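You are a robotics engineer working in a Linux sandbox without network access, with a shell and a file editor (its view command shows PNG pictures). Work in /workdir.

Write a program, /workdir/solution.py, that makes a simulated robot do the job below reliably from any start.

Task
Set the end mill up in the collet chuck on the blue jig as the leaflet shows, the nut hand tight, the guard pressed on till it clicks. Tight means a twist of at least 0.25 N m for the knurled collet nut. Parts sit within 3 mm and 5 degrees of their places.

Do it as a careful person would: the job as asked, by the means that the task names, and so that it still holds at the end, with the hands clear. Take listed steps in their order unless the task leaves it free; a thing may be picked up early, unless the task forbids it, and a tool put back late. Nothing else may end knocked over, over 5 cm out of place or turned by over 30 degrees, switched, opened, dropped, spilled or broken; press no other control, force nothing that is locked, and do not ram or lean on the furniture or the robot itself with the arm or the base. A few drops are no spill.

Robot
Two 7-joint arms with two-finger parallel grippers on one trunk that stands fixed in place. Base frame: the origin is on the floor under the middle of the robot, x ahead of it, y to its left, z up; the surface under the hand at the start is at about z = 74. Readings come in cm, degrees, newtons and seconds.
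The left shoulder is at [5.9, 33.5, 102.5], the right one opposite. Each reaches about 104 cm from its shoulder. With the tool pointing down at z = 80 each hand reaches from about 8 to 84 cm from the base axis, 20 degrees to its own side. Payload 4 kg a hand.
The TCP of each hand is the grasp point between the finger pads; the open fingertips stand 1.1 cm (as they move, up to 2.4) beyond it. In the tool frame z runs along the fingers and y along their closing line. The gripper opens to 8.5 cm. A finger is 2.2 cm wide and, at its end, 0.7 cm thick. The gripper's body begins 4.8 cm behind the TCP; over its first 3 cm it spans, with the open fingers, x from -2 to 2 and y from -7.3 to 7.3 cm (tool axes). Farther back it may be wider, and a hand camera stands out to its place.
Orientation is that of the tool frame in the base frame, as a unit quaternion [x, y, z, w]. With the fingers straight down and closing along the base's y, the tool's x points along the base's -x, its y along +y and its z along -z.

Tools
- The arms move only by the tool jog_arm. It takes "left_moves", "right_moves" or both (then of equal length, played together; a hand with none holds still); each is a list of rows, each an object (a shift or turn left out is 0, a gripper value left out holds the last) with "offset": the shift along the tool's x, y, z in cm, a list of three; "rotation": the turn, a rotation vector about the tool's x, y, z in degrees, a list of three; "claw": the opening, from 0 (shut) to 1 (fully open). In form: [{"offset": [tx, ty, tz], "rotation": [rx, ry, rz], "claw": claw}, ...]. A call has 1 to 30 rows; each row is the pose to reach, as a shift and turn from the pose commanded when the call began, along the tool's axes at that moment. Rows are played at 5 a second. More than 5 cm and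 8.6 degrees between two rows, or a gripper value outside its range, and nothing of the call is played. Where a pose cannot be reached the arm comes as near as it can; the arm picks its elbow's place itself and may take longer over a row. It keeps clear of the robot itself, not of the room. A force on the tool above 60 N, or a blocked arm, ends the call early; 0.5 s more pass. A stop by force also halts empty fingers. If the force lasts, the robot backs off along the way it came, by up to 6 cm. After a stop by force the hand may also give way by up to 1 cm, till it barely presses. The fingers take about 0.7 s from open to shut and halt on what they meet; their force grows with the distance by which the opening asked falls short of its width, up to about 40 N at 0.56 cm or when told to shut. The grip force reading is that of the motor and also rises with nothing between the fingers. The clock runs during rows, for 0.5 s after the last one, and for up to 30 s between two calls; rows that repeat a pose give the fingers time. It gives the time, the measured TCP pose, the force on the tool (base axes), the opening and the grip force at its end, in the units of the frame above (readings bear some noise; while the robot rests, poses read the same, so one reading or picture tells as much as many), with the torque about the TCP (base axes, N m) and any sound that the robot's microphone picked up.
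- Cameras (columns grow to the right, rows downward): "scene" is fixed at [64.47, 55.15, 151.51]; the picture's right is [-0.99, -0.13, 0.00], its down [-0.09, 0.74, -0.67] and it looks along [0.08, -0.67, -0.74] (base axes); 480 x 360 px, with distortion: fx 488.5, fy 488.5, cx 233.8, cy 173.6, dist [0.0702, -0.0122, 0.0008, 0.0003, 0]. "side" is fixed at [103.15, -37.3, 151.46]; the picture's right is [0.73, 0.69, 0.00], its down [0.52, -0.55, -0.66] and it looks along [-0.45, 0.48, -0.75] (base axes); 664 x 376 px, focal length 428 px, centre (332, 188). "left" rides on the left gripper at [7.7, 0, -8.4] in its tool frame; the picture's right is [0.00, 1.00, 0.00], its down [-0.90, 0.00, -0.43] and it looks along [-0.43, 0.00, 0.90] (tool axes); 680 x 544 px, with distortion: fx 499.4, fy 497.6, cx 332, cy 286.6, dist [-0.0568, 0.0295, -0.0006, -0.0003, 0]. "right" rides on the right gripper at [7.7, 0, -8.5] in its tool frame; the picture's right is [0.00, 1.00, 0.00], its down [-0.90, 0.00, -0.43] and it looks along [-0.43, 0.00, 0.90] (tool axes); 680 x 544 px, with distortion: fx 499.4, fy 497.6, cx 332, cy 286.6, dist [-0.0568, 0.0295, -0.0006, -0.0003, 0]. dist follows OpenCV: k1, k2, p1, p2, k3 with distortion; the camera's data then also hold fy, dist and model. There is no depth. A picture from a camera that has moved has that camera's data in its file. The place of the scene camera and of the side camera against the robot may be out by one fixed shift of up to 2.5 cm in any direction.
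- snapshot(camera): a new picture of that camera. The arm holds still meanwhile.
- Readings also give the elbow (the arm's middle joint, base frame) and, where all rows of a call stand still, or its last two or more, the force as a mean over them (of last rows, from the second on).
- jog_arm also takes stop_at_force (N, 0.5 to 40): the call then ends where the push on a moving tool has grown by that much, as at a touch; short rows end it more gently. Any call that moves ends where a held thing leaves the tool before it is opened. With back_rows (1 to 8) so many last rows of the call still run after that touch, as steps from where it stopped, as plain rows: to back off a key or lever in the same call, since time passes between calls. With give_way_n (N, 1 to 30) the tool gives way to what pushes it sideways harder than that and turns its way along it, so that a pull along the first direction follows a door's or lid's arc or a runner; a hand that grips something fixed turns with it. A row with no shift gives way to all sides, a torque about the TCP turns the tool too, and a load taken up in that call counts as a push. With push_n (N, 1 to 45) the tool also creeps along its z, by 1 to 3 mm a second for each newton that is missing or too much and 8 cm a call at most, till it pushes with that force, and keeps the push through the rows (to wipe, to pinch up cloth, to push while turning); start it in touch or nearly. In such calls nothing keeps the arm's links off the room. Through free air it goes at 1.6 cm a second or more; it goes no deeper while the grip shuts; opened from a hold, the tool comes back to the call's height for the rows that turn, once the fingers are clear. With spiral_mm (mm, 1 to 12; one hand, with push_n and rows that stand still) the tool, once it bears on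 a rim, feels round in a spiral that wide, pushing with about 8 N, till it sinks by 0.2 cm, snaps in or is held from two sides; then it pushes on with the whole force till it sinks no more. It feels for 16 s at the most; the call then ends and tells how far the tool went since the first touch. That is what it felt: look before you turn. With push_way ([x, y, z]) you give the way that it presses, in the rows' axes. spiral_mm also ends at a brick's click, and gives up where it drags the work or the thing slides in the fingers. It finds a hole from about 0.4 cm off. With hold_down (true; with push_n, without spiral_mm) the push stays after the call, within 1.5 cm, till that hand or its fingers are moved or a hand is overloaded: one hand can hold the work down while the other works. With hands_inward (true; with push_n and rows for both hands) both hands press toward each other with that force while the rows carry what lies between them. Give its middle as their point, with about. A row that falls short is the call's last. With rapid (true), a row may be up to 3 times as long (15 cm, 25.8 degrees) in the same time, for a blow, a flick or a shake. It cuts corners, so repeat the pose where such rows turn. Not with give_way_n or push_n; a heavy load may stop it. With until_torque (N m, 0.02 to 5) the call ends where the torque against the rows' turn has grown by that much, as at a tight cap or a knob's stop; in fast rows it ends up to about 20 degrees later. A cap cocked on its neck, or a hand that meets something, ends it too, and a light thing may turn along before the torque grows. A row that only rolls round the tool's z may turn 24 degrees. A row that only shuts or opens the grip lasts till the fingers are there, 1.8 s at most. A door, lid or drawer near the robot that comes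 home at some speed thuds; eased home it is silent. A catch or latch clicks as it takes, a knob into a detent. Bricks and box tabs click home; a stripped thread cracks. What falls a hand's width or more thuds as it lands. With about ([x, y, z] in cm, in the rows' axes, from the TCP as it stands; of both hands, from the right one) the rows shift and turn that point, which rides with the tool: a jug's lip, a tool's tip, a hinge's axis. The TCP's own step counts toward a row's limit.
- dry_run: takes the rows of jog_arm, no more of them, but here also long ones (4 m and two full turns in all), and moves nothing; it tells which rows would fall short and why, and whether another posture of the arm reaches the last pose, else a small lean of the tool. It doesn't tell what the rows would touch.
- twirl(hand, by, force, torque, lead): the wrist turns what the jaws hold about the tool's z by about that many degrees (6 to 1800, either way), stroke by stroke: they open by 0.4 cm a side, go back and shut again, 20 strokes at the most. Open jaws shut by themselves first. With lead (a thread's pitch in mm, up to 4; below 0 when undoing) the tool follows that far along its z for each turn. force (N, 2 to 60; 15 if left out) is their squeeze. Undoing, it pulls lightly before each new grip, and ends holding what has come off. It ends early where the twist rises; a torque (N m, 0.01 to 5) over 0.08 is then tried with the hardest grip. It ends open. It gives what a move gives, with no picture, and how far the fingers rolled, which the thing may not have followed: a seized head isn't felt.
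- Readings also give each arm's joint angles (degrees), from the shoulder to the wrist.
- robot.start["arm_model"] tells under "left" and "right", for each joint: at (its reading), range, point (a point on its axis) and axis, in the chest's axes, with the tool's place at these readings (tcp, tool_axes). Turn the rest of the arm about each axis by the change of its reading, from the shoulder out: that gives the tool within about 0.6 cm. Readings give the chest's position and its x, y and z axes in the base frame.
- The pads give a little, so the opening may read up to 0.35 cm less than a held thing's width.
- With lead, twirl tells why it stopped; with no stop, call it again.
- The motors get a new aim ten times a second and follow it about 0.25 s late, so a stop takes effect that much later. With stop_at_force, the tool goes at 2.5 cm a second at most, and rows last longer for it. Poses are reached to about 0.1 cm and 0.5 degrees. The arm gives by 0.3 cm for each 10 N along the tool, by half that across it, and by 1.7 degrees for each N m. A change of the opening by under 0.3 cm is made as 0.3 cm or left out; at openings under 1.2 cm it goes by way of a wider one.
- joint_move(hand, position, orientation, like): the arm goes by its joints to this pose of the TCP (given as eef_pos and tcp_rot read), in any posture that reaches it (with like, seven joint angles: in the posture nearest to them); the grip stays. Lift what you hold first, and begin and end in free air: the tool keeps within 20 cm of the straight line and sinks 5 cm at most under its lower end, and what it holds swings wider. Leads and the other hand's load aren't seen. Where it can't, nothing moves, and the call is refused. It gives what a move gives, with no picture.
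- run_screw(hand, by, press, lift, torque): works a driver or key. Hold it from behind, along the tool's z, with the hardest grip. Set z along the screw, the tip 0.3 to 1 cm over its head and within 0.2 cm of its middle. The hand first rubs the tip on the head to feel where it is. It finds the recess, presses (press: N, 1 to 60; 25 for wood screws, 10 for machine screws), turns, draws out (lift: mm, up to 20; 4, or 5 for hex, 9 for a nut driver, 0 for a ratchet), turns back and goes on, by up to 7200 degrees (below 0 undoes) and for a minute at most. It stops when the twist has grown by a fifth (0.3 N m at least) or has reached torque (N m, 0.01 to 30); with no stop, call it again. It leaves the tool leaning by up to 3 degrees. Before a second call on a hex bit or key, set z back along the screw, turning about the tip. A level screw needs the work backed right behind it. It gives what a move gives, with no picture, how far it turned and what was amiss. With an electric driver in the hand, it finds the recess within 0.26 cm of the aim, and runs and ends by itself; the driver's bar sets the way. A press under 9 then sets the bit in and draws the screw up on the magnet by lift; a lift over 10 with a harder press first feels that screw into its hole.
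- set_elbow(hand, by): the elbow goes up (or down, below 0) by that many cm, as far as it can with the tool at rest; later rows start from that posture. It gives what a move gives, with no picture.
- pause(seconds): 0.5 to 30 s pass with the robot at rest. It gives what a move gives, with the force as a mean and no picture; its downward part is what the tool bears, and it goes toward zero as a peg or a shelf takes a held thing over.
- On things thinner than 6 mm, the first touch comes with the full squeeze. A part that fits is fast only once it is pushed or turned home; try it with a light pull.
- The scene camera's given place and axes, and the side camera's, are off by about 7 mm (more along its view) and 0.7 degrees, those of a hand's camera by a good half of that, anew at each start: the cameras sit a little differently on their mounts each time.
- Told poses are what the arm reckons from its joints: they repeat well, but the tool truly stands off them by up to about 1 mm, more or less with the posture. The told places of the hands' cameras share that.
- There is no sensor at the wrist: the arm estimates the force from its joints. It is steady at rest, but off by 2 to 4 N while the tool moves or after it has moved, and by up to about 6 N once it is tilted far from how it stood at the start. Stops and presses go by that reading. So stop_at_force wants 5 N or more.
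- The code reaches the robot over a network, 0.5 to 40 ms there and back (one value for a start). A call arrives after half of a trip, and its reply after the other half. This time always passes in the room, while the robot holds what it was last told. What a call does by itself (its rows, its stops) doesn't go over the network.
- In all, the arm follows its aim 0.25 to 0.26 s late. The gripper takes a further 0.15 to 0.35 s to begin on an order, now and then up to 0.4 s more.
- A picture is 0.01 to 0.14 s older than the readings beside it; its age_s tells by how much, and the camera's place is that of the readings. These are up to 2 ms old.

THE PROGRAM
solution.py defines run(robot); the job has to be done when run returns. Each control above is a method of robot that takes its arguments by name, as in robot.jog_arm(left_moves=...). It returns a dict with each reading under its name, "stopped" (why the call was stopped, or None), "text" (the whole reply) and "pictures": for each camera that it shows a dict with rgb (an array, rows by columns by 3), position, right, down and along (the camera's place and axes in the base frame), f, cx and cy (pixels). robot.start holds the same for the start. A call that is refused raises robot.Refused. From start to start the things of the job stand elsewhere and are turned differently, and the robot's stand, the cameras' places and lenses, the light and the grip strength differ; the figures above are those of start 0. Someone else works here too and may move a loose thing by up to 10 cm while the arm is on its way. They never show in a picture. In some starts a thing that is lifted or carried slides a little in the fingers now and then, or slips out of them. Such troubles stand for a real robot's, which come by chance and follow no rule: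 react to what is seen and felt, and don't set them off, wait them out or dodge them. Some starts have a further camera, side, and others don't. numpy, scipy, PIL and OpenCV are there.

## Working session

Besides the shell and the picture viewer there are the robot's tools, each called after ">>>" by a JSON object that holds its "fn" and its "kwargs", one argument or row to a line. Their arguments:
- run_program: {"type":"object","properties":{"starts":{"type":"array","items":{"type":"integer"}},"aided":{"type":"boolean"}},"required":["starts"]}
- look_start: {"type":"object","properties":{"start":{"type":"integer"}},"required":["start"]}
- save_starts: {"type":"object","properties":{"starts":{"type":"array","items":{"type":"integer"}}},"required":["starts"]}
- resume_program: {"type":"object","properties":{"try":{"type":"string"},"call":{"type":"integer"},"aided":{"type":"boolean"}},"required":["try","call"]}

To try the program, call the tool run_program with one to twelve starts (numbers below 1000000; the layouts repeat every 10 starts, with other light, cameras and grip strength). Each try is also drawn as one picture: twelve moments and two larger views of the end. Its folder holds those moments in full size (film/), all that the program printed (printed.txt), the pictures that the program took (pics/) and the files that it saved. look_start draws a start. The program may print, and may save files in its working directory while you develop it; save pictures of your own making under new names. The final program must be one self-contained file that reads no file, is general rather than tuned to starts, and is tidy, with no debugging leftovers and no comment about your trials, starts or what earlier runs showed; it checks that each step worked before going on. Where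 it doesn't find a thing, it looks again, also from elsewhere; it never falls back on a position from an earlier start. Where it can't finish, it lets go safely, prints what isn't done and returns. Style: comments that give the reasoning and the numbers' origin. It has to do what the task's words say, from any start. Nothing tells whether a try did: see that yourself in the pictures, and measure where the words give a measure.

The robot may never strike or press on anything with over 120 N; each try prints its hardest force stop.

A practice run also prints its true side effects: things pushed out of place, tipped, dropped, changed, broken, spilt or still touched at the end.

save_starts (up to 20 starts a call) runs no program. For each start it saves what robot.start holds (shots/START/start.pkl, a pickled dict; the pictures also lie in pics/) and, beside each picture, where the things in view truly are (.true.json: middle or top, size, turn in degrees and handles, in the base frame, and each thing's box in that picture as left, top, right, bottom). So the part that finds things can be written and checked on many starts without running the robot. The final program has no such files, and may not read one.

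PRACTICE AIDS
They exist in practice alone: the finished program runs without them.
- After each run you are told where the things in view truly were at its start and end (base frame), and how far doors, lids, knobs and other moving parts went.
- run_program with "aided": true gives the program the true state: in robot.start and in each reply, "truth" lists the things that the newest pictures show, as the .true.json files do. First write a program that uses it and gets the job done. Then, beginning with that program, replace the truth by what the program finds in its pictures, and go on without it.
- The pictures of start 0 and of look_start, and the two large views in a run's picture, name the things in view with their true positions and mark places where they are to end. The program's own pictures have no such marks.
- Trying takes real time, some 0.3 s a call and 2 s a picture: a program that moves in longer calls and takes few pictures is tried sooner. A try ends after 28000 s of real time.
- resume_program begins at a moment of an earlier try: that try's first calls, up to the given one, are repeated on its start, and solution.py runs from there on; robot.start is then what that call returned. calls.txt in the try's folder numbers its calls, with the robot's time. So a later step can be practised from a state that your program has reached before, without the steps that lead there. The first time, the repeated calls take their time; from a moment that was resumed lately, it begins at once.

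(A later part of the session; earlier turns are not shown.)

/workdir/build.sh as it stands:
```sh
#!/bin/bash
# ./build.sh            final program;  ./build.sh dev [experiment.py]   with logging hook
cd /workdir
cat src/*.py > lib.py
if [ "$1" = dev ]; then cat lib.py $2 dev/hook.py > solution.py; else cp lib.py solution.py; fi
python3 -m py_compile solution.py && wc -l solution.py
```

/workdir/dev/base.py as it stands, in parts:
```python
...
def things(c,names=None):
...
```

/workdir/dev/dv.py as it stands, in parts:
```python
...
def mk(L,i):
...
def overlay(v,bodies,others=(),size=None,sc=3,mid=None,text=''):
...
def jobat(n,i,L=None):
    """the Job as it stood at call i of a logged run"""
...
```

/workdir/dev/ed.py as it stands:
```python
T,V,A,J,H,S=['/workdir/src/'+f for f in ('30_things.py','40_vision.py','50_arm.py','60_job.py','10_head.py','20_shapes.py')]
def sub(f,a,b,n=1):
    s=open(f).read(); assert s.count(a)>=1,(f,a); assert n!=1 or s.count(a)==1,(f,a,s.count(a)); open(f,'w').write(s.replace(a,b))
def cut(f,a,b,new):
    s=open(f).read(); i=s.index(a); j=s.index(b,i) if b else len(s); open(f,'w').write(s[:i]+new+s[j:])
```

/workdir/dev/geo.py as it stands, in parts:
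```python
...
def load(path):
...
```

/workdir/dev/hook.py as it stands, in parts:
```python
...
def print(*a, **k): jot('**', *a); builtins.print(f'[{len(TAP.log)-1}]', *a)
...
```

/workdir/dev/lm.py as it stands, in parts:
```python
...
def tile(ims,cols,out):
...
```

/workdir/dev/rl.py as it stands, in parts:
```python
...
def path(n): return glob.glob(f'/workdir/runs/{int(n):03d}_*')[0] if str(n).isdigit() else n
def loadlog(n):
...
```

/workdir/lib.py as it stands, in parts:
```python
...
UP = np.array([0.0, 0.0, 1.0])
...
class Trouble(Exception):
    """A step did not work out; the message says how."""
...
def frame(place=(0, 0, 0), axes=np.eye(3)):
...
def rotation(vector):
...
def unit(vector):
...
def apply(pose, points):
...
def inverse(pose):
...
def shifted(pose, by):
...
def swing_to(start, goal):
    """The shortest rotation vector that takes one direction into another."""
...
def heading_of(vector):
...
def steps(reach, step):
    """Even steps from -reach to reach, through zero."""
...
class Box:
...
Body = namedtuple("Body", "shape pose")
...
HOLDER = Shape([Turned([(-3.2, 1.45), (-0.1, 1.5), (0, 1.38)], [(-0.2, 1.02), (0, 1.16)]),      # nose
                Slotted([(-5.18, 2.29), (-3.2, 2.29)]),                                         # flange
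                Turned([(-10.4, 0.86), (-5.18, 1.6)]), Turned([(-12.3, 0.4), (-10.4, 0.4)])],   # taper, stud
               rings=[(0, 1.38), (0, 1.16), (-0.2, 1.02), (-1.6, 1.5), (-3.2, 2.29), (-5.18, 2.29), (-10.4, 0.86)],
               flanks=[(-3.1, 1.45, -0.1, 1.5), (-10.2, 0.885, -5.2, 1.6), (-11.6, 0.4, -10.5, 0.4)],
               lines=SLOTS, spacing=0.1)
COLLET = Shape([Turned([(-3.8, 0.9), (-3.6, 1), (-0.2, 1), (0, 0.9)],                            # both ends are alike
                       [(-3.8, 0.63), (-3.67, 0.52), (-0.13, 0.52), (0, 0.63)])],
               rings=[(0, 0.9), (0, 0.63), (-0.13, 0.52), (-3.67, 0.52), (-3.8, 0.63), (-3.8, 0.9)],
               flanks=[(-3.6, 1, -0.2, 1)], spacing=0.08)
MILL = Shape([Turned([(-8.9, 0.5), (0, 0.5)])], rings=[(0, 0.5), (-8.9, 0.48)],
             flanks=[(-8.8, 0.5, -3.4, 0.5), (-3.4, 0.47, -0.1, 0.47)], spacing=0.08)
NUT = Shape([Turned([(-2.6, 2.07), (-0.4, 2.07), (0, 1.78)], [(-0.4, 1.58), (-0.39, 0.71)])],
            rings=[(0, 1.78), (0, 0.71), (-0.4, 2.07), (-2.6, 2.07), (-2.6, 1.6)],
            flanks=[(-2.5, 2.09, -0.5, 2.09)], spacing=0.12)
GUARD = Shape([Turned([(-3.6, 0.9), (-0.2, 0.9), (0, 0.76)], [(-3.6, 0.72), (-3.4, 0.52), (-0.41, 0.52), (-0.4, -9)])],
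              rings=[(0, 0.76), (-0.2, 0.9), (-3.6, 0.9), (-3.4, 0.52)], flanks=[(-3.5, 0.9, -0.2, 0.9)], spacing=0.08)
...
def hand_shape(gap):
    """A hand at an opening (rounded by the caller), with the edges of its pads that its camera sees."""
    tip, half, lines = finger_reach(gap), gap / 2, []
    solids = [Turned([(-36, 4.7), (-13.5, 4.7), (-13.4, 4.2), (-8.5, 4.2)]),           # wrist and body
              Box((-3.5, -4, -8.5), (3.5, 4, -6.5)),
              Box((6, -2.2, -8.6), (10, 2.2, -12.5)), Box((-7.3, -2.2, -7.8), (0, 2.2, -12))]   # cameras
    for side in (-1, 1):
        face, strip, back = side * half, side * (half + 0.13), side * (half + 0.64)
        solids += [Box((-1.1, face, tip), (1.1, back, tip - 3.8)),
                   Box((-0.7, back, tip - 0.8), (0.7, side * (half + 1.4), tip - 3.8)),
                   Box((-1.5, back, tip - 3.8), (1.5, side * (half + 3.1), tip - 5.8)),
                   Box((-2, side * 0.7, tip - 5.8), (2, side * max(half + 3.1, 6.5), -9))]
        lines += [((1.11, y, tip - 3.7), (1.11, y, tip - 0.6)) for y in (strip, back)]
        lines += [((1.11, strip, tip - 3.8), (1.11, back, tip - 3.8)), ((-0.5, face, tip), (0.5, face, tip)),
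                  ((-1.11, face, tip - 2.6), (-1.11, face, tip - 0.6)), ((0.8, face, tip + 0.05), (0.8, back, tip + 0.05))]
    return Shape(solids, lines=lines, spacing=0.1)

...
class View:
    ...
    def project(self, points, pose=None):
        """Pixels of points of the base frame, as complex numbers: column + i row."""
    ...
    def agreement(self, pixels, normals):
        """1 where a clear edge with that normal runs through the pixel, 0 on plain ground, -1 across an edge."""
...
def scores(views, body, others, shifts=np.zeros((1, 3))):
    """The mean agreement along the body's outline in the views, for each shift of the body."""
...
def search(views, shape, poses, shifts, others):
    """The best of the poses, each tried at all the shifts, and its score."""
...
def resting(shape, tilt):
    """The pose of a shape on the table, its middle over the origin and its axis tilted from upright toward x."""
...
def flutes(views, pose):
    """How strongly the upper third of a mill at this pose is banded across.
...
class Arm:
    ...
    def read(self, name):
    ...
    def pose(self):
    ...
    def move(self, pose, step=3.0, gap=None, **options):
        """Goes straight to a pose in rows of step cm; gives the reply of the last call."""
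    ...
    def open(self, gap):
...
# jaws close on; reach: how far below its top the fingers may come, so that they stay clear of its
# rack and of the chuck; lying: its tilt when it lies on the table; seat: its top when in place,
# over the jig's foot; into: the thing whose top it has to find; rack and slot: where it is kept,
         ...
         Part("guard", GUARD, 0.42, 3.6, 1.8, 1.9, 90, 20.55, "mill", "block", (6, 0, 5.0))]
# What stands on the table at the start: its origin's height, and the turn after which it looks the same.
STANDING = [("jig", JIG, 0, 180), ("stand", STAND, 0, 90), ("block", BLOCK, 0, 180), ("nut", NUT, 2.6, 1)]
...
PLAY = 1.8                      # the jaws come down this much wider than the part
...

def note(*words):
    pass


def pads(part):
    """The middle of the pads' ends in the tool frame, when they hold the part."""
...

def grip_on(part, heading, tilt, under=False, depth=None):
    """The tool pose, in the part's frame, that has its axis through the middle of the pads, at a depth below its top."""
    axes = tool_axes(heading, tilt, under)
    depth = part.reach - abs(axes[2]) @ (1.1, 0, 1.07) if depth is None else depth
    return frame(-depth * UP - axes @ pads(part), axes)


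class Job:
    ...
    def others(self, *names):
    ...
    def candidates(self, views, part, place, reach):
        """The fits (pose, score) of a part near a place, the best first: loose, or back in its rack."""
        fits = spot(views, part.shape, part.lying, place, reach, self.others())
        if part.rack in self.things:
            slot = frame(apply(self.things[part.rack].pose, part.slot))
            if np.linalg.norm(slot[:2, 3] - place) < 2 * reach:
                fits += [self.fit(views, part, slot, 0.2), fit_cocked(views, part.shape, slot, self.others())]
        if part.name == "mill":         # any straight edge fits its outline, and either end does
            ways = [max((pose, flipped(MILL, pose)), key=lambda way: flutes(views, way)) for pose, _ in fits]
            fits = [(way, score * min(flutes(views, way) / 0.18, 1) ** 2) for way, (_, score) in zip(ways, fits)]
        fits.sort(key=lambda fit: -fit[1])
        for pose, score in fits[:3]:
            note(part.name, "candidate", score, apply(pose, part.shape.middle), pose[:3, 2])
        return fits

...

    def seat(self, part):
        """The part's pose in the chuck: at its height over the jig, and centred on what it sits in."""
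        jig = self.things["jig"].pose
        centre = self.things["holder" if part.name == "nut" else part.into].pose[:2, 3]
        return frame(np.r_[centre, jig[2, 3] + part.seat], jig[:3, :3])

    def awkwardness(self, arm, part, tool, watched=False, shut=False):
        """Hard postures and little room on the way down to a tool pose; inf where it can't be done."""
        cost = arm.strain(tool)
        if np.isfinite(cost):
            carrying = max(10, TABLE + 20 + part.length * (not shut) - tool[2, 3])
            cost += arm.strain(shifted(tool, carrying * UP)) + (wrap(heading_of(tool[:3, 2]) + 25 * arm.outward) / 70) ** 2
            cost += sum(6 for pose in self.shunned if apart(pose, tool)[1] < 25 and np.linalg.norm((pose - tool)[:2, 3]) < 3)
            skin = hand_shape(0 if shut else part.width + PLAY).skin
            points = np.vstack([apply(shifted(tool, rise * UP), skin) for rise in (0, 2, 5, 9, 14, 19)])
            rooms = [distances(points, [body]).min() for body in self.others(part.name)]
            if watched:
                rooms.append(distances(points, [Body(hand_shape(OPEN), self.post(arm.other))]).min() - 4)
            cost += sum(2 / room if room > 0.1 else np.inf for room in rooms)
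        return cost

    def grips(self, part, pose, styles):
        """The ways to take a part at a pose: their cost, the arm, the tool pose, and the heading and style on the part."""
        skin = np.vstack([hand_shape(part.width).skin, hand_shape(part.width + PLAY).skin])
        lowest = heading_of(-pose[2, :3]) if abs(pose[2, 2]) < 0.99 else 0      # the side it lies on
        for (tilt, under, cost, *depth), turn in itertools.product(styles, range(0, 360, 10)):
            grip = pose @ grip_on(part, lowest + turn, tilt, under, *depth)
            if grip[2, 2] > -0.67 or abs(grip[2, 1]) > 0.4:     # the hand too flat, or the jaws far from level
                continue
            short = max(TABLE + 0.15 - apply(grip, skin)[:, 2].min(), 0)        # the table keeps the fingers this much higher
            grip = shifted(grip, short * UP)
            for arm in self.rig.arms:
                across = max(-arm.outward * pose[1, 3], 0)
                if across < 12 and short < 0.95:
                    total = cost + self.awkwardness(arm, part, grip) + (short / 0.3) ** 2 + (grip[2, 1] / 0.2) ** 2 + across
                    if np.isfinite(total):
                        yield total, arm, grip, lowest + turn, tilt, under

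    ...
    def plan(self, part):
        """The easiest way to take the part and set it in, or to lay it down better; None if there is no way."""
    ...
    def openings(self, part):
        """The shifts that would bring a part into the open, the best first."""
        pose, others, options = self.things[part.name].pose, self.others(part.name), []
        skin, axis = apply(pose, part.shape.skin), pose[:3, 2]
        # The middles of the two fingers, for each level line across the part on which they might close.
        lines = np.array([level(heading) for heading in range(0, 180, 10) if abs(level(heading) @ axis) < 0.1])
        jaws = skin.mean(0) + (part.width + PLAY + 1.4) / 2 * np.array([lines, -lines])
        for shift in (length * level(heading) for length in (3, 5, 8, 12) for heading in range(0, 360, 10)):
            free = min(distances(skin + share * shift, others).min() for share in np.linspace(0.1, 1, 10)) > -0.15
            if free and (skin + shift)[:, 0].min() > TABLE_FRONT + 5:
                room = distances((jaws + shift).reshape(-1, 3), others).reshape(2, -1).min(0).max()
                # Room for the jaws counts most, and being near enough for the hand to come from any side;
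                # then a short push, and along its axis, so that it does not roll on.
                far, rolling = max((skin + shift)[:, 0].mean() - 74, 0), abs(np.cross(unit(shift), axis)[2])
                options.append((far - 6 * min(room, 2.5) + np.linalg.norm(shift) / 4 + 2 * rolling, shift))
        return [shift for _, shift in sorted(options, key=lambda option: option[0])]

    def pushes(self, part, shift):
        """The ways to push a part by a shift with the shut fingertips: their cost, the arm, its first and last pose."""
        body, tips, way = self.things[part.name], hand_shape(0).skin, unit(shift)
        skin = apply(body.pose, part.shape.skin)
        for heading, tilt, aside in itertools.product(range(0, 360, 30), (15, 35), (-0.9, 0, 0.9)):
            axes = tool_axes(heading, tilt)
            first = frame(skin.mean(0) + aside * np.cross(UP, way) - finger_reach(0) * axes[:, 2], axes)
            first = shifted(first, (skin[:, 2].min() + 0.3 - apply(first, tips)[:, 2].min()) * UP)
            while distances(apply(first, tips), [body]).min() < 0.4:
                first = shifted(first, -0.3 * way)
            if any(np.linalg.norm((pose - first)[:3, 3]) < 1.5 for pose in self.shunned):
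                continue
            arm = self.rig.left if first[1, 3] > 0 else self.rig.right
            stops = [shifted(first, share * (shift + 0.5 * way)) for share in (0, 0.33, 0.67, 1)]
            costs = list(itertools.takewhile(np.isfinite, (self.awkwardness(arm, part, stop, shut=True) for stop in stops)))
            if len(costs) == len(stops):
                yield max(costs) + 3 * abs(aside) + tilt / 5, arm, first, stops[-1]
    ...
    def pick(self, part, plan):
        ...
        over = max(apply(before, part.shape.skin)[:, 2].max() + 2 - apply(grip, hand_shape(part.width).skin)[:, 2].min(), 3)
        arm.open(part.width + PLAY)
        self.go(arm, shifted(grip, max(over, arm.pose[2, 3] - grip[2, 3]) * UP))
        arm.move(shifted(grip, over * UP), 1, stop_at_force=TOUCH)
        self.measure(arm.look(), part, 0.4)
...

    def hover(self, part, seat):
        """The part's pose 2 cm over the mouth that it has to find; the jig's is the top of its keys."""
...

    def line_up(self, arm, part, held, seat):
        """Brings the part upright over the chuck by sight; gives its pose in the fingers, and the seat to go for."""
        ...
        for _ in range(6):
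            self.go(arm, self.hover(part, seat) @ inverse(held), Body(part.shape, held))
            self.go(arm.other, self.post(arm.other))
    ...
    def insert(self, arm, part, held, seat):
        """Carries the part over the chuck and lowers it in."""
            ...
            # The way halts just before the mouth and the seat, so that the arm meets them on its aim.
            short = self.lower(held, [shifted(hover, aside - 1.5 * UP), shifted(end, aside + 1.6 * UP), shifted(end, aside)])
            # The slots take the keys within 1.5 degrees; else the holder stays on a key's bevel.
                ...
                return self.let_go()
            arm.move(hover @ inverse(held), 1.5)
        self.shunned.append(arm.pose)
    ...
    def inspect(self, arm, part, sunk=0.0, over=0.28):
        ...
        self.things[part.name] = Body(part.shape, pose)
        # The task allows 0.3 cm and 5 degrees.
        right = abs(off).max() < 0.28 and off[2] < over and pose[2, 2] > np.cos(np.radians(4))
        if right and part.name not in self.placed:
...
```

```bash
cd /workdir && cat > /tmp/b1.py <<'E'
import re,glob,numpy as np,sys
np.set_printoptions(suppress=True,precision=2,linewidth=200)
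def vec(s): return np.array(s.replace(',',' ').split(),float)
R=[]
for f in sorted(glob.glob(sys.argv[1]+'/notes.txt')):
    t=open(f).read(); m=re.search(r'calibrated \[.*?\] @\[(.*?)\]',t)
    if not m: continue
    jig=vec(m[1])[:2]; row=[jig]
    for k in ('holder','collet','mill','nut'):
        m=re.findall(k+r' inspected \S+ @\[(.*?)\].*T \[(.*?)\]',t)
        row.append(vec(m[-1][0])[:2]-jig if m else np.full(2,np.nan))
    h=re.findall(r'mill held \S+ @\[(.*?)\] yaw \S+ axis \[.*?\] \[(.*?)\] expected.*T \[(.*?)\]',t)
    row.append(np.mean([(vec(a)+vec(b))[:2]/2-vec(c)[:2] for a,b,c in h],0)-(jig-(73,2)) if h else np.full(2,np.nan))
    print(f.split('/')[1],*row,len(re.findall('mill lowered',t)),len(re.findall('nut lowered',t)),len(re.findall('guard lowered',t)),len(re.findall('collet lowered',t)),len(re.findall('holder lowered',t))); R.append(row)
print(np.nanmean(R,0).ravel(),'\n',np.nanstd(R,0).ravel())
E
python3 /tmp/b1.py 'runs/02[3-9]*'
```

```text
023_start1 [72.93  2.01] [ 0.   -0.01] [ 0.   -0.04] [0.03 0.01] [ 0.   -0.02] [ 0.07 -0.08] 1 1 0 1 1
023_start2 [73.03  1.95] [-0.05 -0.03] [nan nan] [nan nan] [nan nan] [nan nan] 0 0 0 0 1
023_start3 [73.    2.01] [ 0.   -0.03] [ 0.04 -0.04] [ 0.08 -0.02] [ 0.05 -0.01] [ 0.02 -0.08] 1 1 1 1 1
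023_start4 [73.    1.96] [0.   0.04] [-0.02 -0.05] [ 0.12 -0.09] [ 0.   -0.02] [-0.02  0.09] 4 1 1 1 1
023_start5 [73.03  1.99] [0.04 0.01] [0.02 0.05] [0.01 0.  ] [ 0.01 -0.03] [-0.02 -0.01] 1 1 1 1 1
023_start6 [73.02  2.01] [ 0.01 -0.03] [nan nan] [nan nan] [nan nan] [nan nan] 0 0 0 0 1
023_start7 [73.05  2.06] [-0.03  0.03] [-0.07 -0.01] [0.   0.01] [-0.03  0.04] [-0.02 -0.05] 1 2 1 1 2
023_start8 [72.98  2.  ] [ 0.03 -0.01] [ 0.02 -0.05] [ 0.05 -0.1 ] [ 0.01 -0.03] [0.02 0.08] 2 1 2 1 1
023_start9 [73.    2.02] [ 0.02 -0.04] [ 0.03 -0.04] [ 0.01 -0.01] [ 0.   -0.04] [ 0.09 -0.19] 1 2 1 1 1
026_start11 [73.04  2.04] [-0.03 -0.01] [-0.02 -0.05] [-0.03 -0.01] [-0.02 -0.03] [ 0.08 -0.01] 1 1 1 1 1
026_start12 [72.98  2.  ] [-0.02  0.08] [-0.04 -0.04] [-0.01 -0.12] [-0.02 -0.01] [0.   0.01] 1 3 1 1 1
026_start13 [73.04  2.03] [-0.01 -0.03] [ 0.02 -0.1 ] [ 0.01 -0.12] [-0.01 -0.08] [-0.08  0.09] 1 1 1 1 1
026_start14 [73.04  1.93] [0.02 0.01] [ 0.06 -0.04] [ 0.09 -0.1 ] [-0.01  0.01] [ 0.02 -0.09] 1 1 1 1 1
026_start15 [72.93  1.96] [0.04 0.07] [-0.03 -0.04] [ 0.   -0.13] [ 0.   -0.02] [0.06 0.01] 1 1 1 1 1
026_start16 [73.08  1.92] [-0.01  0.02] [ 0.   -0.08] [-0.07  0.02] [ 0.   -0.04] [0.03 0.02] 1 1 1 1 1
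026_start17 [73.07  1.93] [-0.05 -0.03] [ 0.02 -0.11] [ 0.01 -0.04] [ 0.   -0.03] [ 0.09 -0.04] 1 1 1 1 1
026_start18 [73.05  2.11] [-0.01 -0.05] [-0.09 -0.04] [ 0.05 -0.07] [ 0.01 -0.02] [ 0.07 -0.08] 6 1 1 1 1
026_start19 [73.04  2.02] [0.04 0.  ] [0.06 0.01] [ 0.08 -0.03] [-0.12 -0.09] [-0.02  0.03] 1 1 1 1 1
026_start20 [73.06  1.99] [ 0.03 -0.01] [nan nan] [nan nan] [nan nan] [nan nan] 0 0 0 0 1
028_start21 [72.97  1.99] [nan nan] [nan nan] [nan nan] [nan nan] [nan nan] 0 0 0 0 0
028_start22 [72.98  2.02] [-0.01 -0.02] [-0.03 -0.14] [ 0.01 -0.19] [-0.09 -0.03] [-0.05  0.12] 1 1 1 1 1
028_start23 [73.    2.07] [0.03 0.01] [-0.05  0.03] [nan nan] [nan nan] [nan nan] 0 0 0 1 1
[73.01  2.    0.   -0.   -0.   -0.04  0.03 -0.06 -0.01 -0.03  0.02 -0.01] 
 [0.04 0.05 0.03 0.03 0.04 0.05 0.05 0.06 0.04 0.03 0.05 0.08]
```

```bash
cd /workdir && python3 - <<'E'
import sys; sys.path.insert(0,'dev')
from ed import *
cut(J,"# rack and of the chuck;","# What stands on the table at the start",'''# rack and of the chuck; lying: its tilt when it lies on the table; seat and mouth: how high over
# the jig's foot its top is when in place, and the top of what it has to find (keys, holder, collet,
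# mill); rack and slot: where it is kept, and its top's place there.
Part = namedtuple("Part", "name shape least length width reach lying seat mouth rack slot")
PARTS = [Part("holder", HOLDER, 0.36, 12.3, 3.0, 2.65, 76, 14.0, 9.8, "stand", (0, 0, 14.0)),
         Part("collet", COLLET, 0.45, 3.8, 2.0, 1.55, 90, 15.0, 14.0, "block", (-6, 0, 5.2)),
         Part("mill", MILL, 0.24, 8.9, 1.0, 3.75, 90, 20.1, 15.0, "block", (0, 0, 9.3)),
         Part("nut", NUT, 0.45, 2.6, 4.2, 2.25, 90, 15.85, 20.1, None, None),
         Part("guard", GUARD, 0.42, 3.6, 1.8, 1.9, 90, 20.55, 20.1, "block", (6, 0, 5.0))]
''')
cut(J,"    def seat(self, part):","    def awkwardness(",'''    def seat(self, part):
        """The part's pose in the chuck. Tapers and bores keep all parts on the jig's axis."""
        return shifted(self.things["jig"].pose, part.seat * UP)

''')
cut(J,"    def hover(self, part, seat):","    def line_up(","")
sub(J,'''def grip_on(''','''def hover(part, seat):
    """The part's pose over its seat, with its foot 2 cm over the mouth."""
    return shifted(seat, (part.mouth + 2 + part.length - part.seat) * UP)


def grip_on(''')
s=open(J).read().replace("self.hover(part, seat)","hover(part, seat)"); open(J,'w').write(s)
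sub(J,"            hover = hover(part, seat)\n","            start = hover(part, seat)\n")
sub(J,"shifted(hover, aside - 1.5 * UP)","shifted(start, aside - 1.5 * UP)")
sub(J,"arm.move(hover @ inverse(held), 1.5)","arm.move(start @ inverse(held), 1.5)")
sub(J,'''        # The task allows 0.3 cm and 5 degrees.
        right = abs(off).max() < 0.28 and off[2] < over and pose[2, 2] > np.cos(np.radians(4))''','''        # The task allows 0.3 cm and 5 degrees. Sideways, a part that is down is held by its bore.
        right = -0.28 < off[2] < over and pose[2, 2] > np.cos(np.radians(4))''')
sub(J,"across < 12 and short < 0.95","across < 12 and short < 1")
sub(J,"(15, 35), (-0.9, 0, 0.9)):","(15, 35), steps(1, 1) * min(0.4 * part.width, 0.9)):")
sub(J,".mean() - 74, 0)",".mean() - 70, 0)")
sub(J,'''            arm.open(part.width + PLAY)
            raise Trouble(f"the jaws missed''','''            arm.open(part.width + PLAY)
            self.shunned.append(grip)
            raise Trouble(f"the jaws missed''')
sub(T,'''        solids += [Box((-1.1, face, tip), (1.1, back, tip - 3.8)),
''','''        solids += [Box((-1.1, face, tip - 0.4), (1.1, back, tip - 3.8)),
                   Box((-0.7, face, tip), (0.7, back, tip - 0.4)),                      # the corners are rounded
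''')
E
./build.sh; cat > /tmp/n3.py <<'E'
from dv import *
import lib
lib.note=lambda *w: print('   ',*[f"@{x[:3,3]} {x[:3,2]}" if getattr(x,'shape',0)==(4,4) else (round(x,2) if isinstance(x,float) else x) for x in w])
def place(P,c,ax):
    ax=unit(np.array(ax,float)); return frame((c[0],c[1],0),rotation(heading_of(ax)*UP))@resting(P.shape,P.lying)
for run,call,k,c,ax in (('runs/029_start21',275,2,(79.2,-12.2),(.96,.29,0)),('runs/029_start21',275,2,(75.05,-10.5),(.96,.28,0)),('runs/029_start21',275,2,(72.8,-8.24),(.94,.35,0)),('runs/029_start21',170,1,(77.42,-20.17),(-.41,.91,0)),('runs/029_start21',170,1,(72.53,-13.24),(-.78,.62,0)),('runs/028_start23',193,2,(85.6,-23.9),(.46,.89,0))):
    L,job=jobat(run,call); job.shunned=[]; P=PARTS[k]; job.things[P.name]=Body(P.shape,place(P,c,ax)); print(run,P.name,c)
    t=time.time(); p=job.plan(P); print('plan t',time.time()-t)
    if p is None:
        t=time.time(); kk=0
        for n,sh in enumerate(job.openings(P)):
            R=sorted(job.pushes(P,sh),key=lambda p:p[0])
            for c,a,f,l in R[:2]: print(n,round(time.time()-t),round(c,1),a.side,f[:3,3],f[:3,2],(l-f)[:3,3],apply(f,(0,0,2.5)))
            kk+=bool(R)
            if kk>1: break
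E
./py /tmp/n3.py
```

```text
1603 solution.py
runs/029_start21 mill (79.2, -12.2)
    plan 26.55 right 16.81 @[ 78.61 -12.38  76.73] [ 0.4   0.12 -0.91] then @[ 57.   -18.61  76.73] [ 0.    0.42 -0.91]
plan t 1.7000072002410889
runs/029_start21 mill (75.05, -10.5)
    plan 27.42 right 16.26 @[77.77 -9.71 76.73] [ 0.41  0.12 -0.91] then @[ 57.   -15.16  76.73] [ 0.    0.42 -0.91]
plan t 1.8104403018951416
runs/029_start21 mill (72.8, -8.24)
    plan 29.55 right 20.42 @[68.99 -9.66 76.73] [ 0.4   0.15 -0.91] then @[ 57.   -22.06  76.73] [ 0.    0.42 -0.91]
plan t 1.956324815750122
runs/029_start21 collet (77.42, -20.17)
    plan 25.68 right -45.32 @[ 76.23 -18.07  76.97] [ 0.32 -0.32 -0.89] then @[72.74  0.03 89.43] [ 0.16  0.89 -0.42]
plan t 2.793513298034668
runs/029_start21 collet (72.53, -13.24)
plan t 2.891781806945801
0 2 18.3 right [ 75.2  -15.94  76.9 ] [ 0.26  0.   -0.97] [-3.54  4.21  0.  ] [ 75.84 -15.94  74.48]
0 2 23.6 right [ 75.09 -15.39  76.9 ] [ 0.22 -0.13 -0.97] [-3.54  4.21  0.  ] [ 75.65 -15.71  74.48]
1 3 17.9 right [ 74.61 -16.54  76.9 ] [ 0.22  0.13 -0.97] [-2.75  4.76  0.  ] [ 75.17 -16.22  74.48]
1 3 21.7 right [ 74.61 -15.89  76.9 ] [ 0.22 -0.13 -0.97] [-2.75  4.76  0.  ] [ 75.17 -16.22  74.48]
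runs/028_start23 mill (85.6, -23.9)
plan t 0.2306973934173584
0 2 13.7 right [ 88.21 -19.07  76.75] [ 0.57  0.   -0.82] [-8.03 -9.58  0.  ] [ 89.65 -19.07  74.7 ]
0 2 14.9 right [ 88.1  -18.59  76.75] [ 0.57  0.   -0.82] [-8.03 -9.58  0.  ] [ 89.54 -18.59  74.7 ]
1 2 13.6 right [ 86.86 -18.05  76.75] [ 0.5  -0.29 -0.82] [ -6.25 -10.83   0.  ] [ 88.1  -18.76  74.7 ]
1 2 14.2 right [ 88.   -19.1   76.75] [ 0.5   0.29 -0.82] [ -6.25 -10.83   0.  ] [ 89.25 -18.38  74.7 ]
```

```bash
cd /workdir && python3 - <<'E'
import sys; sys.path.insert(0,'dev')
from ed import *
sub(J,"        for pose, score in fits[:3]:\n","        for pose, score in fits[:3]:    # DEV\n")
sub(J,"def note(*words):\n    pass\n\n\n","def note(*words):    # DEV\n    pass    # DEV\n# DEV\n# DEV\n")
E
cat > build.sh <<'E'
#!/bin/bash
# ./build.sh            final program;  ./build.sh dev [experiment.py]   with logging hook
cd /workdir
cat src/*.py > lib.py
if [ "$1" = dev ]; then cat lib.py $2 dev/hook.py > solution.py; else grep -v -E '^ *note\(|# DEV$' lib.py > solution.py; fi
python3 -m py_compile solution.py && wc -l solution.py
E
./build.sh; grep -n "note" solution.py; python3 -m pyflakes solution.py 2>&1 | head; sed -n 154,158p runs/028_start23/calls.txt
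(echo "RESUME=('028_start23',156); SPARE=('holder','collet','mill','nut','guard')"; cat dev/x_drop2.py) > /tmp/x.py; ./build.sh dev /tmp/x.py
```

```text
1583 solution.py
1463:        """Looks for the part in the chuck from two sides, notes it if it is there, and tells whether it sits right."""
python3.13: No module named pyflakes
154 430.0 s jog_arm
155 431.8 s jog_arm
156 435.7 s joint_move
157 437.8 s jog_arm
158 437.9 s snapshot
1684 solution.py
```

>>> {"fn": "resume_program", "kwargs": {
  "try": "028_start23",
  "call": 156,
  "aided": true
}}

```text
start 23: the program ran to its end; ended at 1312 s after 326 calls; force stops 0; side effects: chuck mill was dropped, not set down; chuck collet was dropped, not set down; picture: runs/030_start23/film.png
truly, at the start (base frame, cm): taper holder middle [59.3, 8.9, 81.8], turned -52.0 degrees; collet middle [75.5, -14.8, 77.3], turned -99.0 degrees; long end mill middle [74.6, -20.7, 78.8], turned -99.0 degrees; knurled collet nut middle [65.1, -7.9, 75.3], turned -117.0 degrees; tip guard middle [73.6, -26.6, 77.2], turned -99.0 degrees; holder stand middle [59.3, 8.9, 78.4], turned -87.0 degrees
truly, at the end (base frame, cm): taper holder middle [73.0, 2.0, 81.8], turned -88.0 degrees; collet middle [73.0, 2.0, 87.1], turned -118.0 degrees; long end mill middle [73.0, 2.0, 89.6], turned 47.0 degrees; knurled collet nut middle [73.0, 2.0, 88.1], turned -138.0 degrees; tip guard middle [73.0, 2.0, 92.7], turned -89.0 degrees; holder stand middle [59.1, 9.0, 78.4], turned -87.0 degrees; collet block middle [74.5, -20.6, 75.3], turned -99.0 degrees
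[77] To put the mill in place: the jaws missed the mill.
[132] To put the mill in place: the mill slipped out of the fingers.
[326] Done.
```

```bash
cd /workdir; grep -v -E "stroke|surveyed|candidate" runs/030_start23/notes.txt | cut -c1-200 | head -48
```

```text
[15 357s] mill found 0.65 @[ 87.65 -19.97  74.31] yaw 28.3 axis [0.46 0.89 0.  ] [ 85.6  -23.92  74.31] False   T [85.6, -24.0, 74.5] 153.0 90 [73.9, 75.1]
[15 359s] mill nudge @[ 88.21 -19.09  76.56] yaw 0.0 axis [ 0.57  0.   -0.82] @[ 80.18 -28.67  76.56] yaw 0.0 axis [ 0.57  0.   -0.82]   T [85.6, -24.0, 74.5] 153.0 90 [73.9, 75.1]
[39 413s] mill found 0.31 @[ 80.08 -29.21  74.34] yaw 80.8 axis [0.06 1.   0.  ] [ 79.82 -33.65  74.34] False   T [79.9, -33.7, 74.5] 177.0 90 [73.9, 75.1]
[39 416s] mill nudge @[ 81.51 -32.3   76.74] yaw 0.0 axis [ 0.26  0.   -0.97] @[ 70.68 -38.55  76.74] yaw 0.0 axis [ 0.26  0.   -0.97]   T [79.9, -33.7, 74.5] 177.0 90 [73.9, 75.1]
[63 480s] mill found 0.60 @[ 76.07 -29.56  74.57] yaw -128.1 axis [ 0.58  0.81 -0.  ] [ 73.47 -33.17  74.57] False   T [73.7, -33.2, 74.5] 146.0 90 [73.8, 75.2]
[63 484s] plan 23.57 right -35.74 @[ 74.32 -31.56  76.91] yaw 54.3 axis [ 0.14 -0.1  -0.98] then @[72.75 -0.27 91.37] yaw -57.8 axis [0.17 0.98 0.  ]
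[67 492s] mill measured 0.50 @[ 76.16 -29.41  74.55] yaw -126.0 axis [ 0.54  0.84 -0.  ]   T [73.7, -33.2, 74.5] 146.0 90 [73.8, 75.2]
[67 496s] plan 23.89 right -32.66 @[ 74.52 -31.51  76.91] yaw 57.3 axis [ 0.15 -0.09 -0.98] then @[72.75 -0.28 91.37] yaw -57.8 axis [0.17 0.98 0.  ]
[73 502s] mill measured 0.60 @[ 76.21 -29.47  74.55] yaw -129.3 axis [ 0.57  0.82 -0.  ]   T [73.7, -33.2, 74.5] 146.0 90 [73.8, 75.2]
[76 503s] mill gap 0.00   T [74.2, -33.5, 74.5] 147.0 90 [73.8, 75.2]
** To put the mill in place: the jaws missed the mill.
[94 547s] mill found 0.64 @[ 77.32 -30.16  74.38] yaw -44.1 axis [ 0.58  0.81 -0.  ] [ 74.72 -33.77  74.38] False   T [74.8, -33.9, 74.5] 147.0 90 [73.8, 75.2]
[94 549s] mill nudge @[ 78.21 -29.27  76.78] yaw 30.0 axis [ 0.22  0.13 -0.97] @[ 72.74 -35.78  76.78] yaw 30.0 axis [ 0.22  0.13 -0.97]   T [74.8, -33.9, 74.5] 147.0 90 [73.8, 75.2]
[118 606s] mill found 0.64 @[ 71.45 -33.06  74.38] yaw 66.3 axis [0.29 0.96 0.  ] [ 70.18 -37.32  74.38] False   T [70.1, -37.3, 74.5] 162.0 90 [73.8, 75.2]
[118 609s] plan 19.03 right 73.43 @[ 70.7  -35.6   76.67] yaw 73.4 axis [ 0.  0. -1.] then @[72.61 -0.18 91.37] yaw -57.8 axis [0.17 0.98 0.  ]
[122 616s] mill measured 0.66 @[ 71.55 -33.05  74.38] yaw 57.1 axis [0.33 0.94 0.  ]   T [70.1, -37.3, 74.5] 162.0 90 [73.8, 75.2]
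[122 618s] plan 18.89 right 70.57 @[ 70.67 -35.55  76.67] yaw 70.6 axis [ 0.  0. -1.] then @[72.61 -0.18 91.37] yaw -57.8 axis [0.17 0.98 0.  ]
[128 624s] mill measured 0.63 @[ 71.56 -33.1   74.41] yaw -100.5 axis [ 0.32  0.95 -0.  ]   T [70.1, -37.3, 74.5] 162.0 90 [73.8, 75.2]
[131 626s] mill gap 1.01   T [70.1, -37.3, 74.5] 161.0 90 [73.8, 75.2]
   >> 132 ['heard: thud', 'stopped in row 10 (right hand): the held thing left the tool']
[132 628s] mill slipped @[ 70.62 -35.49  93.45] yaw 71.0 axis [ 0.  0. -1.]   T [67.1, -32.2, 74.5] 24.0 90 [73.9, 75.2]
** To put the mill in place: the mill slipped out of the fingers.
[149 669s] mill found 0.40 @[ 61.62 -27.6   74.35] yaw 115.5 axis [-0.4   0.92  0.  ] [ 63.38 -31.69  74.35] False   T [64.0, -33.5, 74.5] 23.0 90 [73.8, 75.2]
[149 672s] plan 17.16 right 113.34 @[ 62.67 -30.04  76.67] yaw 113.3 axis [-0.  0. -1.] then @[72.6  -0.21 91.37] yaw -57.8 axis [0.17 0.98 0.  ]
[153 678s] mill measured 0.42 @[ 61.72 -28.05  74.35] yaw 114.5 axis [-0.38  0.92  0.  ]   T [64.0, -33.5, 74.5] 23.0 90 [73.8, 75.2]
[153 682s] plan 17.19 right 112.34 @[ 62.73 -30.5   76.67] yaw 112.3 axis [-0.  0. -1.] then @[72.6  -0.21 91.37] yaw -57.8 axis [0.17 0.98 0.  ]
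[159 687s] mill measured 0.40 @[ 62.01 -28.47  74.36] yaw 113.7 axis [-0.37  0.93  0.  ]   T [64.0, -33.5, 74.5] 23.0 90 [73.8, 75.2]
[162 689s] mill gap 1.01   T [64.1, -33.5, 74.5] 22.0 90 [73.8, 75.2]
[168 704s] mill held 0.63 @[72.92  1.93 98.85] yaw 80.1 axis [-0.2 -2.4] [72.94  2.3  89.96] expected [72.93  2.17 90.96]   T [72.9, 2.0, 94.4] 45.0 1 [90.0, 98.9]
[173 708s] mill held 0.60 @[73.04  2.11 99.84] yaw 80.0 axis [0.1 0.5] [73.03  2.03 90.94] expected [73.05  2.13 90.97]   T [73.0, 1.9, 95.4] 45.0 1 [90.9, 99.9]
   >> 175 ['stopped in row 6 (right hand): the force on the tool changed by as much as was asked']
[175 710s] mill lowered @[73.01  2.01 97.89] yaw 79.5 axis [-0.3 -0.5] to go [ 0.01 -0.06  3.98] [0.2 0.8 2.8]   T [73.0, 1.9, 93.4] 45.0 0 [89.0, 97.9]
[178 713s] mill held 0.63 @[72.95  2.16 99.84] yaw 80.1 axis [0.5 0.9] [72.87  2.02 90.94] expected [72.91  2.17 90.96]   T [72.9, 2.0, 95.4] 45.0 1 [90.9, 99.9]
[181 718s] mill lowered @[73.02  2.17 94.11] yaw 79.6 axis [0.1 0.1] to go [0.09 0.03 0.2 ] [-0.2  0.5  5.7]   T [73.0, 2.0, 89.7] 45.0 0 [85.2, 94.1]
[188 727s] mill inspected 0.48 @[73.    2.05 94.08] yaw 180.0 axis [-0.4 -0.6] [-0.   -0.03  0.07]   T [73.0, 2.0, 89.6] 45.0 0 [85.2, 94.1]
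[188 737s] plan 9.09 right 57.22 @[64.92 -8.25 76.89] yaw 57.2 axis [ 0.23  0.36 -0.91] then @[72.75  1.63 90.05] yaw 60.0 axis [ 0.21  0.37 -0.91]
[191 745s] nut measured 0.88 @[65.16 -7.83 76.74] yaw -2.8 axis [0. 0.]   T [65.1, -7.9, 75.3] -117.0 0 [74.0, 76.6]
[191 755s] plan 9.05 right 57.19 @[64.88 -8.26 77.03] yaw 57.2 axis [ 0.23  0.36 -0.91] then @[72.75  1.63 90.05] yaw 60.0 axis [ 0.21  0.37 -0.91]
[194 761s] nut measured 0.86 @[65.2  -7.86 76.79] yaw -0.0 axis [0. 0.]   T [65.1, -7.9, 75.3] -117.0 0 [74.0, 76.6]
[197 763s] nut gap 4.15   T [65.1, -7.9, 75.3] -117.0 0 [74.0, 76.6]
[201 769s] nut held 0.81 @[72.84  1.98 98.53] yaw -0.1 axis [-0.1  0.6] [72.84  1.96 95.93] expected [72.9   2.07 95.97]   T [72.9, 2.0, 97.1] -114.0 0 [95.8, 98.5]
[204 775s] nut lowered @[72.97  2.02 89.89] yaw -0.3 axis [-0.2 -0.3] to go [-0.04 -0.06  0.22] [-4.  -0.5  2.7]   T [73.0, 2.0, 88.6] -113.0 0 [87.2, 89.9]
[211 783s] nut inspected 0.74 @[73.01  2.08 89.86] yaw 180.0 axis [-0.5 -0.3] [0.   0.01 0.09]   T [73.0, 2.0, 88.5] -113.0 0 [87.2, 89.8]
   >> 267 ['stopped in row 4 (right hand): the torque grew by the amount asked']
   >> 271 ['stopped in row 6 (right hand): the torque grew by the amount asked']
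   >> 279 ['stopped in row 6 (right hand): the torque grew by the amount asked']
[287 927s] nut inspected 0.76 @[73.    2.08 89.39] yaw 180.0 axis [-0.5 -0.3] [-0.    0.    0.08]   T [73.0, 2.0, 88.1] -138.0 0 [86.8, 89.4]
[287 932s] plan 7.73 right 40.00 @[ 73.2  -26.78  79.82] yaw 40.0 axis [ 0.32  0.27 -0.91] then @[72.62  1.61 95.3 ] yaw 50.0 axis [ 0.27  0.32 -0.91]
```

```bash
cd /workdir && grep "candidate" runs/030_start23/notes.txt | grep -E "^\[(2.|3.|13.|14.) " | cut -c1-150; cat > /tmp/f4.py <<'E'
from dv import *
P=PARTS[2]; ims=[]
L=loadlog('runs/030_start23')
for rng,c,ax,in ((range(30,40),(79.82,-33.65,74.34),(.06,1,0)),(range(140,150),(63.38,-31.69,74.35),(-.4,.92,0))):
    _,job=jobat('runs/030_start23',rng[-1],L)
    pose=frame((0,0,0),rotation(swing_to(UP,unit(np.array(ax,float))))); pose=shifted(pose,np.array(c)-apply(pose,P.shape.middle))
    for i in rng:
        if L[i][0]=='snapshot':
            v=mk(L,i); ims.append(overlay(v,[Body(P.shape,pose)],job.others(),size=260,sc=1.6,text=f"{flutes([v],pose):.2f} {scores([v],Body(P.shape,pose),job.others())[0]:.2f}"))
tile(ims,3,'/tmp/a.png')
E
./py /tmp/f4.py
```

```text
[29 394s] mill candidate 0.44 [ 79.91 -31.59  74.45] [ 0.03  1.   -0.  ]   T [79.9, -33.7, 74.5] 177.0 90 [73.9, 75.1]
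[29 394s] mill candidate 0.35 [ 79.85 -33.61  74.46] [ 0.04  1.   -0.  ]   T [79.9, -33.7, 74.5] 177.0 90 [73.9, 75.1]
[29 394s] mill candidate 0.21 [ 91.4 -30.5  74.5] [-0.99  0.1  -0.  ]   T [79.9, -33.7, 74.5] 177.0 90 [73.9, 75.1]
[39 413s] mill candidate 0.31 [ 79.82 -33.65  74.34] [0.06 1.   0.  ]   T [79.9, -33.7, 74.5] 177.0 90 [73.9, 75.1]
[39 413s] mill candidate 0.27 [ 79.94 -31.58  74.51] [ 0.04  1.   -0.  ]   T [79.9, -33.7, 74.5] 177.0 90 [73.9, 75.1]
[39 413s] mill candidate 0.01 [ 81.77 -30.91  78.44] [ 0. -0.  1.]   T [79.9, -33.7, 74.5] 177.0 90 [73.9, 75.1]
[139 650s] mill candidate 0.37 [ 63.28 -31.52  74.59] [-0.4   0.92 -0.  ]   T [64.0, -33.5, 74.5] 23.0 90 [73.8, 75.2]
[139 650s] mill candidate 0.25 [ 64.07 -33.38  74.59] [-0.4   0.92 -0.  ]   T [64.0, -33.5, 74.5] 23.0 90 [73.8, 75.2]
[139 650s] mill candidate 0.17 [ 64.98 -35.47  74.59] [ 0.4  -0.92 -0.  ]   T [64.0, -33.5, 74.5] 23.0 90 [73.8, 75.2]
[149 669s] mill candidate 0.40 [ 63.38 -31.69  74.35] [-0.4   0.92  0.  ]   T [64.0, -33.5, 74.5] 23.0 90 [73.8, 75.2]
[149 669s] mill candidate 0.15 [ 62.49 -29.76  78.46] [-0. -0. -1.]   T [64.0, -33.5, 74.5] 23.0 90 [73.8, 75.2]
[149 669s] mill candidate 0.15 [ 62.47 -29.75  78.45] [-0. -0. -1.]   T [64.0, -33.5, 74.5] 23.0 90 [73.8, 75.2]
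```

View /tmp/a.png

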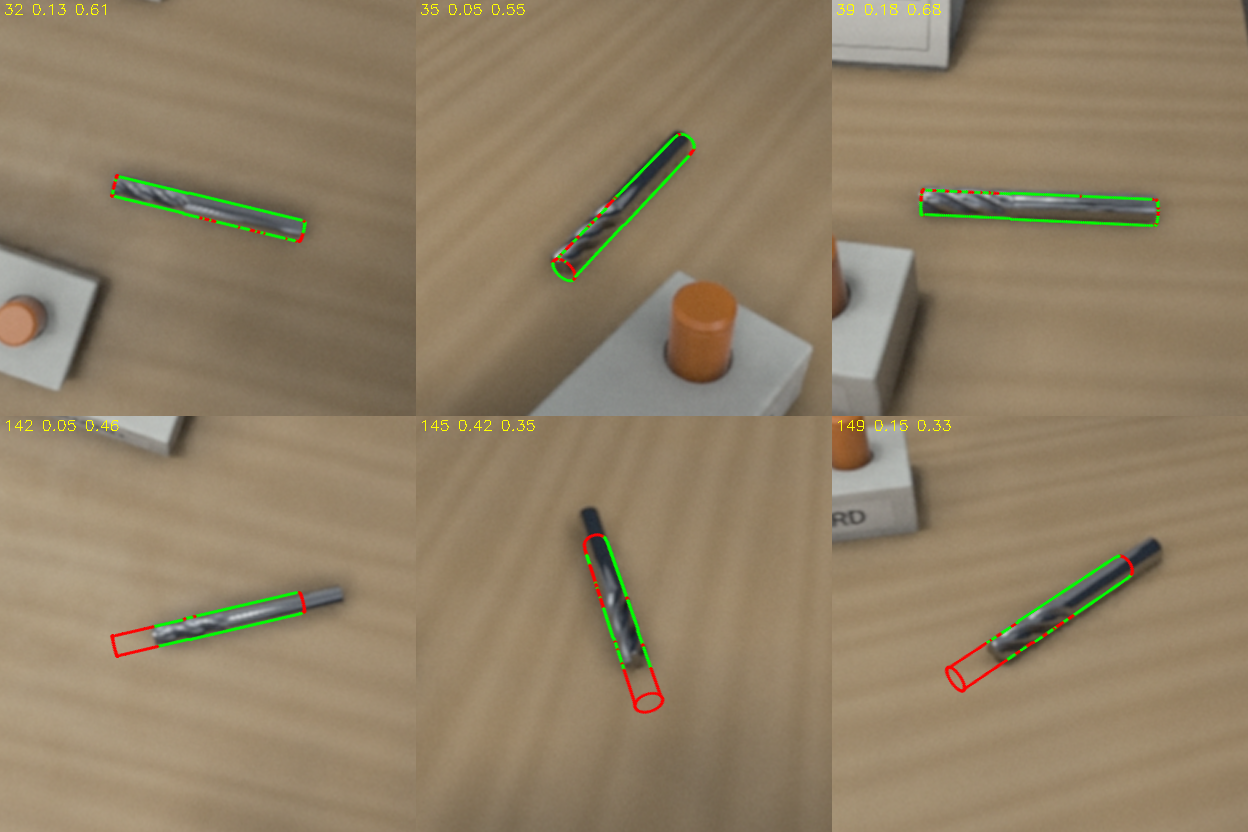

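```bash
cd /workdir && cat > /tmp/f5.py <<'E'
from dv import *
import lib,re
P=PARTS[2]; D=[]
for run in ('runs/028_start23','runs/028_start22','runs/029_start21','runs/030_start23'):
    L=loadlog(run); cache={}
    for l in open(run+'/notes.txt'):
        m=re.match(r'\[(\d+) \d+s\] mill candidate (\S+) \[(.*?)\] \[(.*?)\]   T \[(.*?)\]',l)
        if not m: continue
        i=int(m[1]); s=float(m[2]); c=np.array(m[3].split(),float); ax=unit(np.array(m[4].split(),float)); T=np.array(m[5].split(','),float)
        d=np.linalg.norm(c-T)
        if 0.7<d<6: continue
        if i not in cache:
            snaps=[k for k in range(i,i-16,-1) if L[k][0]=='snapshot']
            _,job=jobat(run,i,L); Vs=[]
            for k in snaps:
                v=mk(L,k); Vs.insert(0,v)
                if v.pose[2,2]<-0.93: break
            cache={i:(Vs,job)}
        Vs,job=cache[i]
        pose=frame((0,0,0),rotation(swing_to(UP,ax) if ax[2]>-.99 else [180,0,0])); pose=shifted(pose,c-apply(pose,P.shape.middle))
        raw=scores(Vs,Body(P.shape,pose),job.others('mill'))[0]
        if raw<0.25: continue
        R=[]
        for v in Vs:
            a,b=v.project(apply(pose,[(0,0,-8.9),(0,0,0)])); dd=(b-a)/89; u=dd/abs(dd); sc=499/np.linalg.norm(v.pose[:3,3]-c)
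            g=a+np.add.outer(1j*u*sc*np.arange(-10,11)*.1,dd*np.arange(-25,115))
            R.append((abs(b-a),v.agreement(g,u)+1j*v.agreement(g,u*1j**.5),v.rgb[np.clip(np.rint(g.imag).astype(int),0,543),np.clip(np.rint(g.real).astype(int),0,679)]))
        D.append((d<.7,raw,R,c,run[5:8],i))
pickle.dump(D,open('/tmp/D.pkl','wb')); print(len(D),sum(d[0] for d in D))
E
./py /tmp/f5.py; cat > /tmp/f6.py <<'E'
import pickle,numpy as np
np.set_printoptions(suppress=True,precision=2,linewidth=220)
D=pickle.load(open('/tmp/D.pkl','rb'))
def agg(R,f): return max(np.average([f(e[::s,::s],c[::s,::s]) for w,e,c in R],weights=[w for w,_,_ in R]) for s in (1,-1))
W=slice(25+59,25+87)
F={'band0':lambda e,c:np.median((e.real+abs(e))[10,W])/2,
 'band1':lambda e,c:np.median((e.real+abs(e))[9:12,W])/2,
 'sl0':lambda e,c:np.median(-e.imag[10,W]),
 'sl1':lambda e,c:np.median(-e.imag[9:12,W]),
 'sl2':lambda e,c:np.median(-e.imag[8:13,W]),
 'sl2m':lambda e,c:np.mean(-e.imag[8:13,W]),
 'sl3':lambda e,c:np.median(-e.imag[7:14,W]),
 'sl2-shank':lambda e,c:np.mean(-e.imag[8:13,W])-abs(np.mean(-e.imag[8:13,30:75])),
 'mincol':lambda e,c:np.percentile(np.mean(-e.imag[8:13,W],0),30),
}
for k,f in F.items():
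    t=np.sort([agg(R,f) for ok,raw,R,*_ in D if ok]); n=np.sort([agg(R,f) for ok,raw,R,*_ in D if not ok])
    print(k,'true',t[:6],np.median(t),'false',n[-8:],np.median(n))
E
python3 /tmp/f6.py
```

```text
119 50
band0 true [0.1  0.11 0.12 0.12 0.17 0.2 ] 0.3537500167209828 false [0.13 0.16 0.16 0.19 0.2  0.23 0.24 0.29] 0.02881956525499878
band1 true [0.1  0.11 0.13 0.16 0.16 0.17] 0.31423711433336976 false [0.16 0.16 0.17 0.18 0.23 0.23 0.24 0.25] 0.027532075921081443
sl0 true [-0.04 -0.04 -0.02  0.03  0.03  0.03] 0.4098928857972234 false [0.1  0.1  0.11 0.13 0.17 0.2  0.25 0.31] 0.012605317304717346
sl1 true [0.02 0.02 0.02 0.03 0.03 0.04] 0.3416459501206896 false [0.1  0.1  0.1  0.14 0.17 0.21 0.24 0.32] 0.013559111793455862
sl2 true [-0.06  0.11  0.12  0.13  0.15  0.17] 0.3447593525851613 false [0.1  0.11 0.11 0.13 0.16 0.21 0.23 0.31] 0.008706686176369565
sl2m true [-0.02  0.09  0.1   0.11  0.11  0.12] 0.21942331062897386 false [0.11 0.13 0.14 0.14 0.19 0.21 0.29 0.33] 0.016493582705492296
sl3 true [0.01 0.16 0.17 0.17 0.19 0.2 ] 0.29835141150849653 false [0.1  0.1  0.11 0.11 0.15 0.22 0.22 0.27] 0.00600098755054209
sl2-shank true [-0.06  0.04  0.05  0.07  0.07  0.08] 0.16294313902345006 false [0.07 0.09 0.11 0.13 0.16 0.19 0.24 0.24] -0.002703342993688587
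mincol true [-0.15 -0.11 -0.09 -0.08 -0.06 -0.04] 0.06336891943190137 false [0.05 0.07 0.07 0.08 0.09 0.09 0.1  0.11] -0.029913243791675204
```

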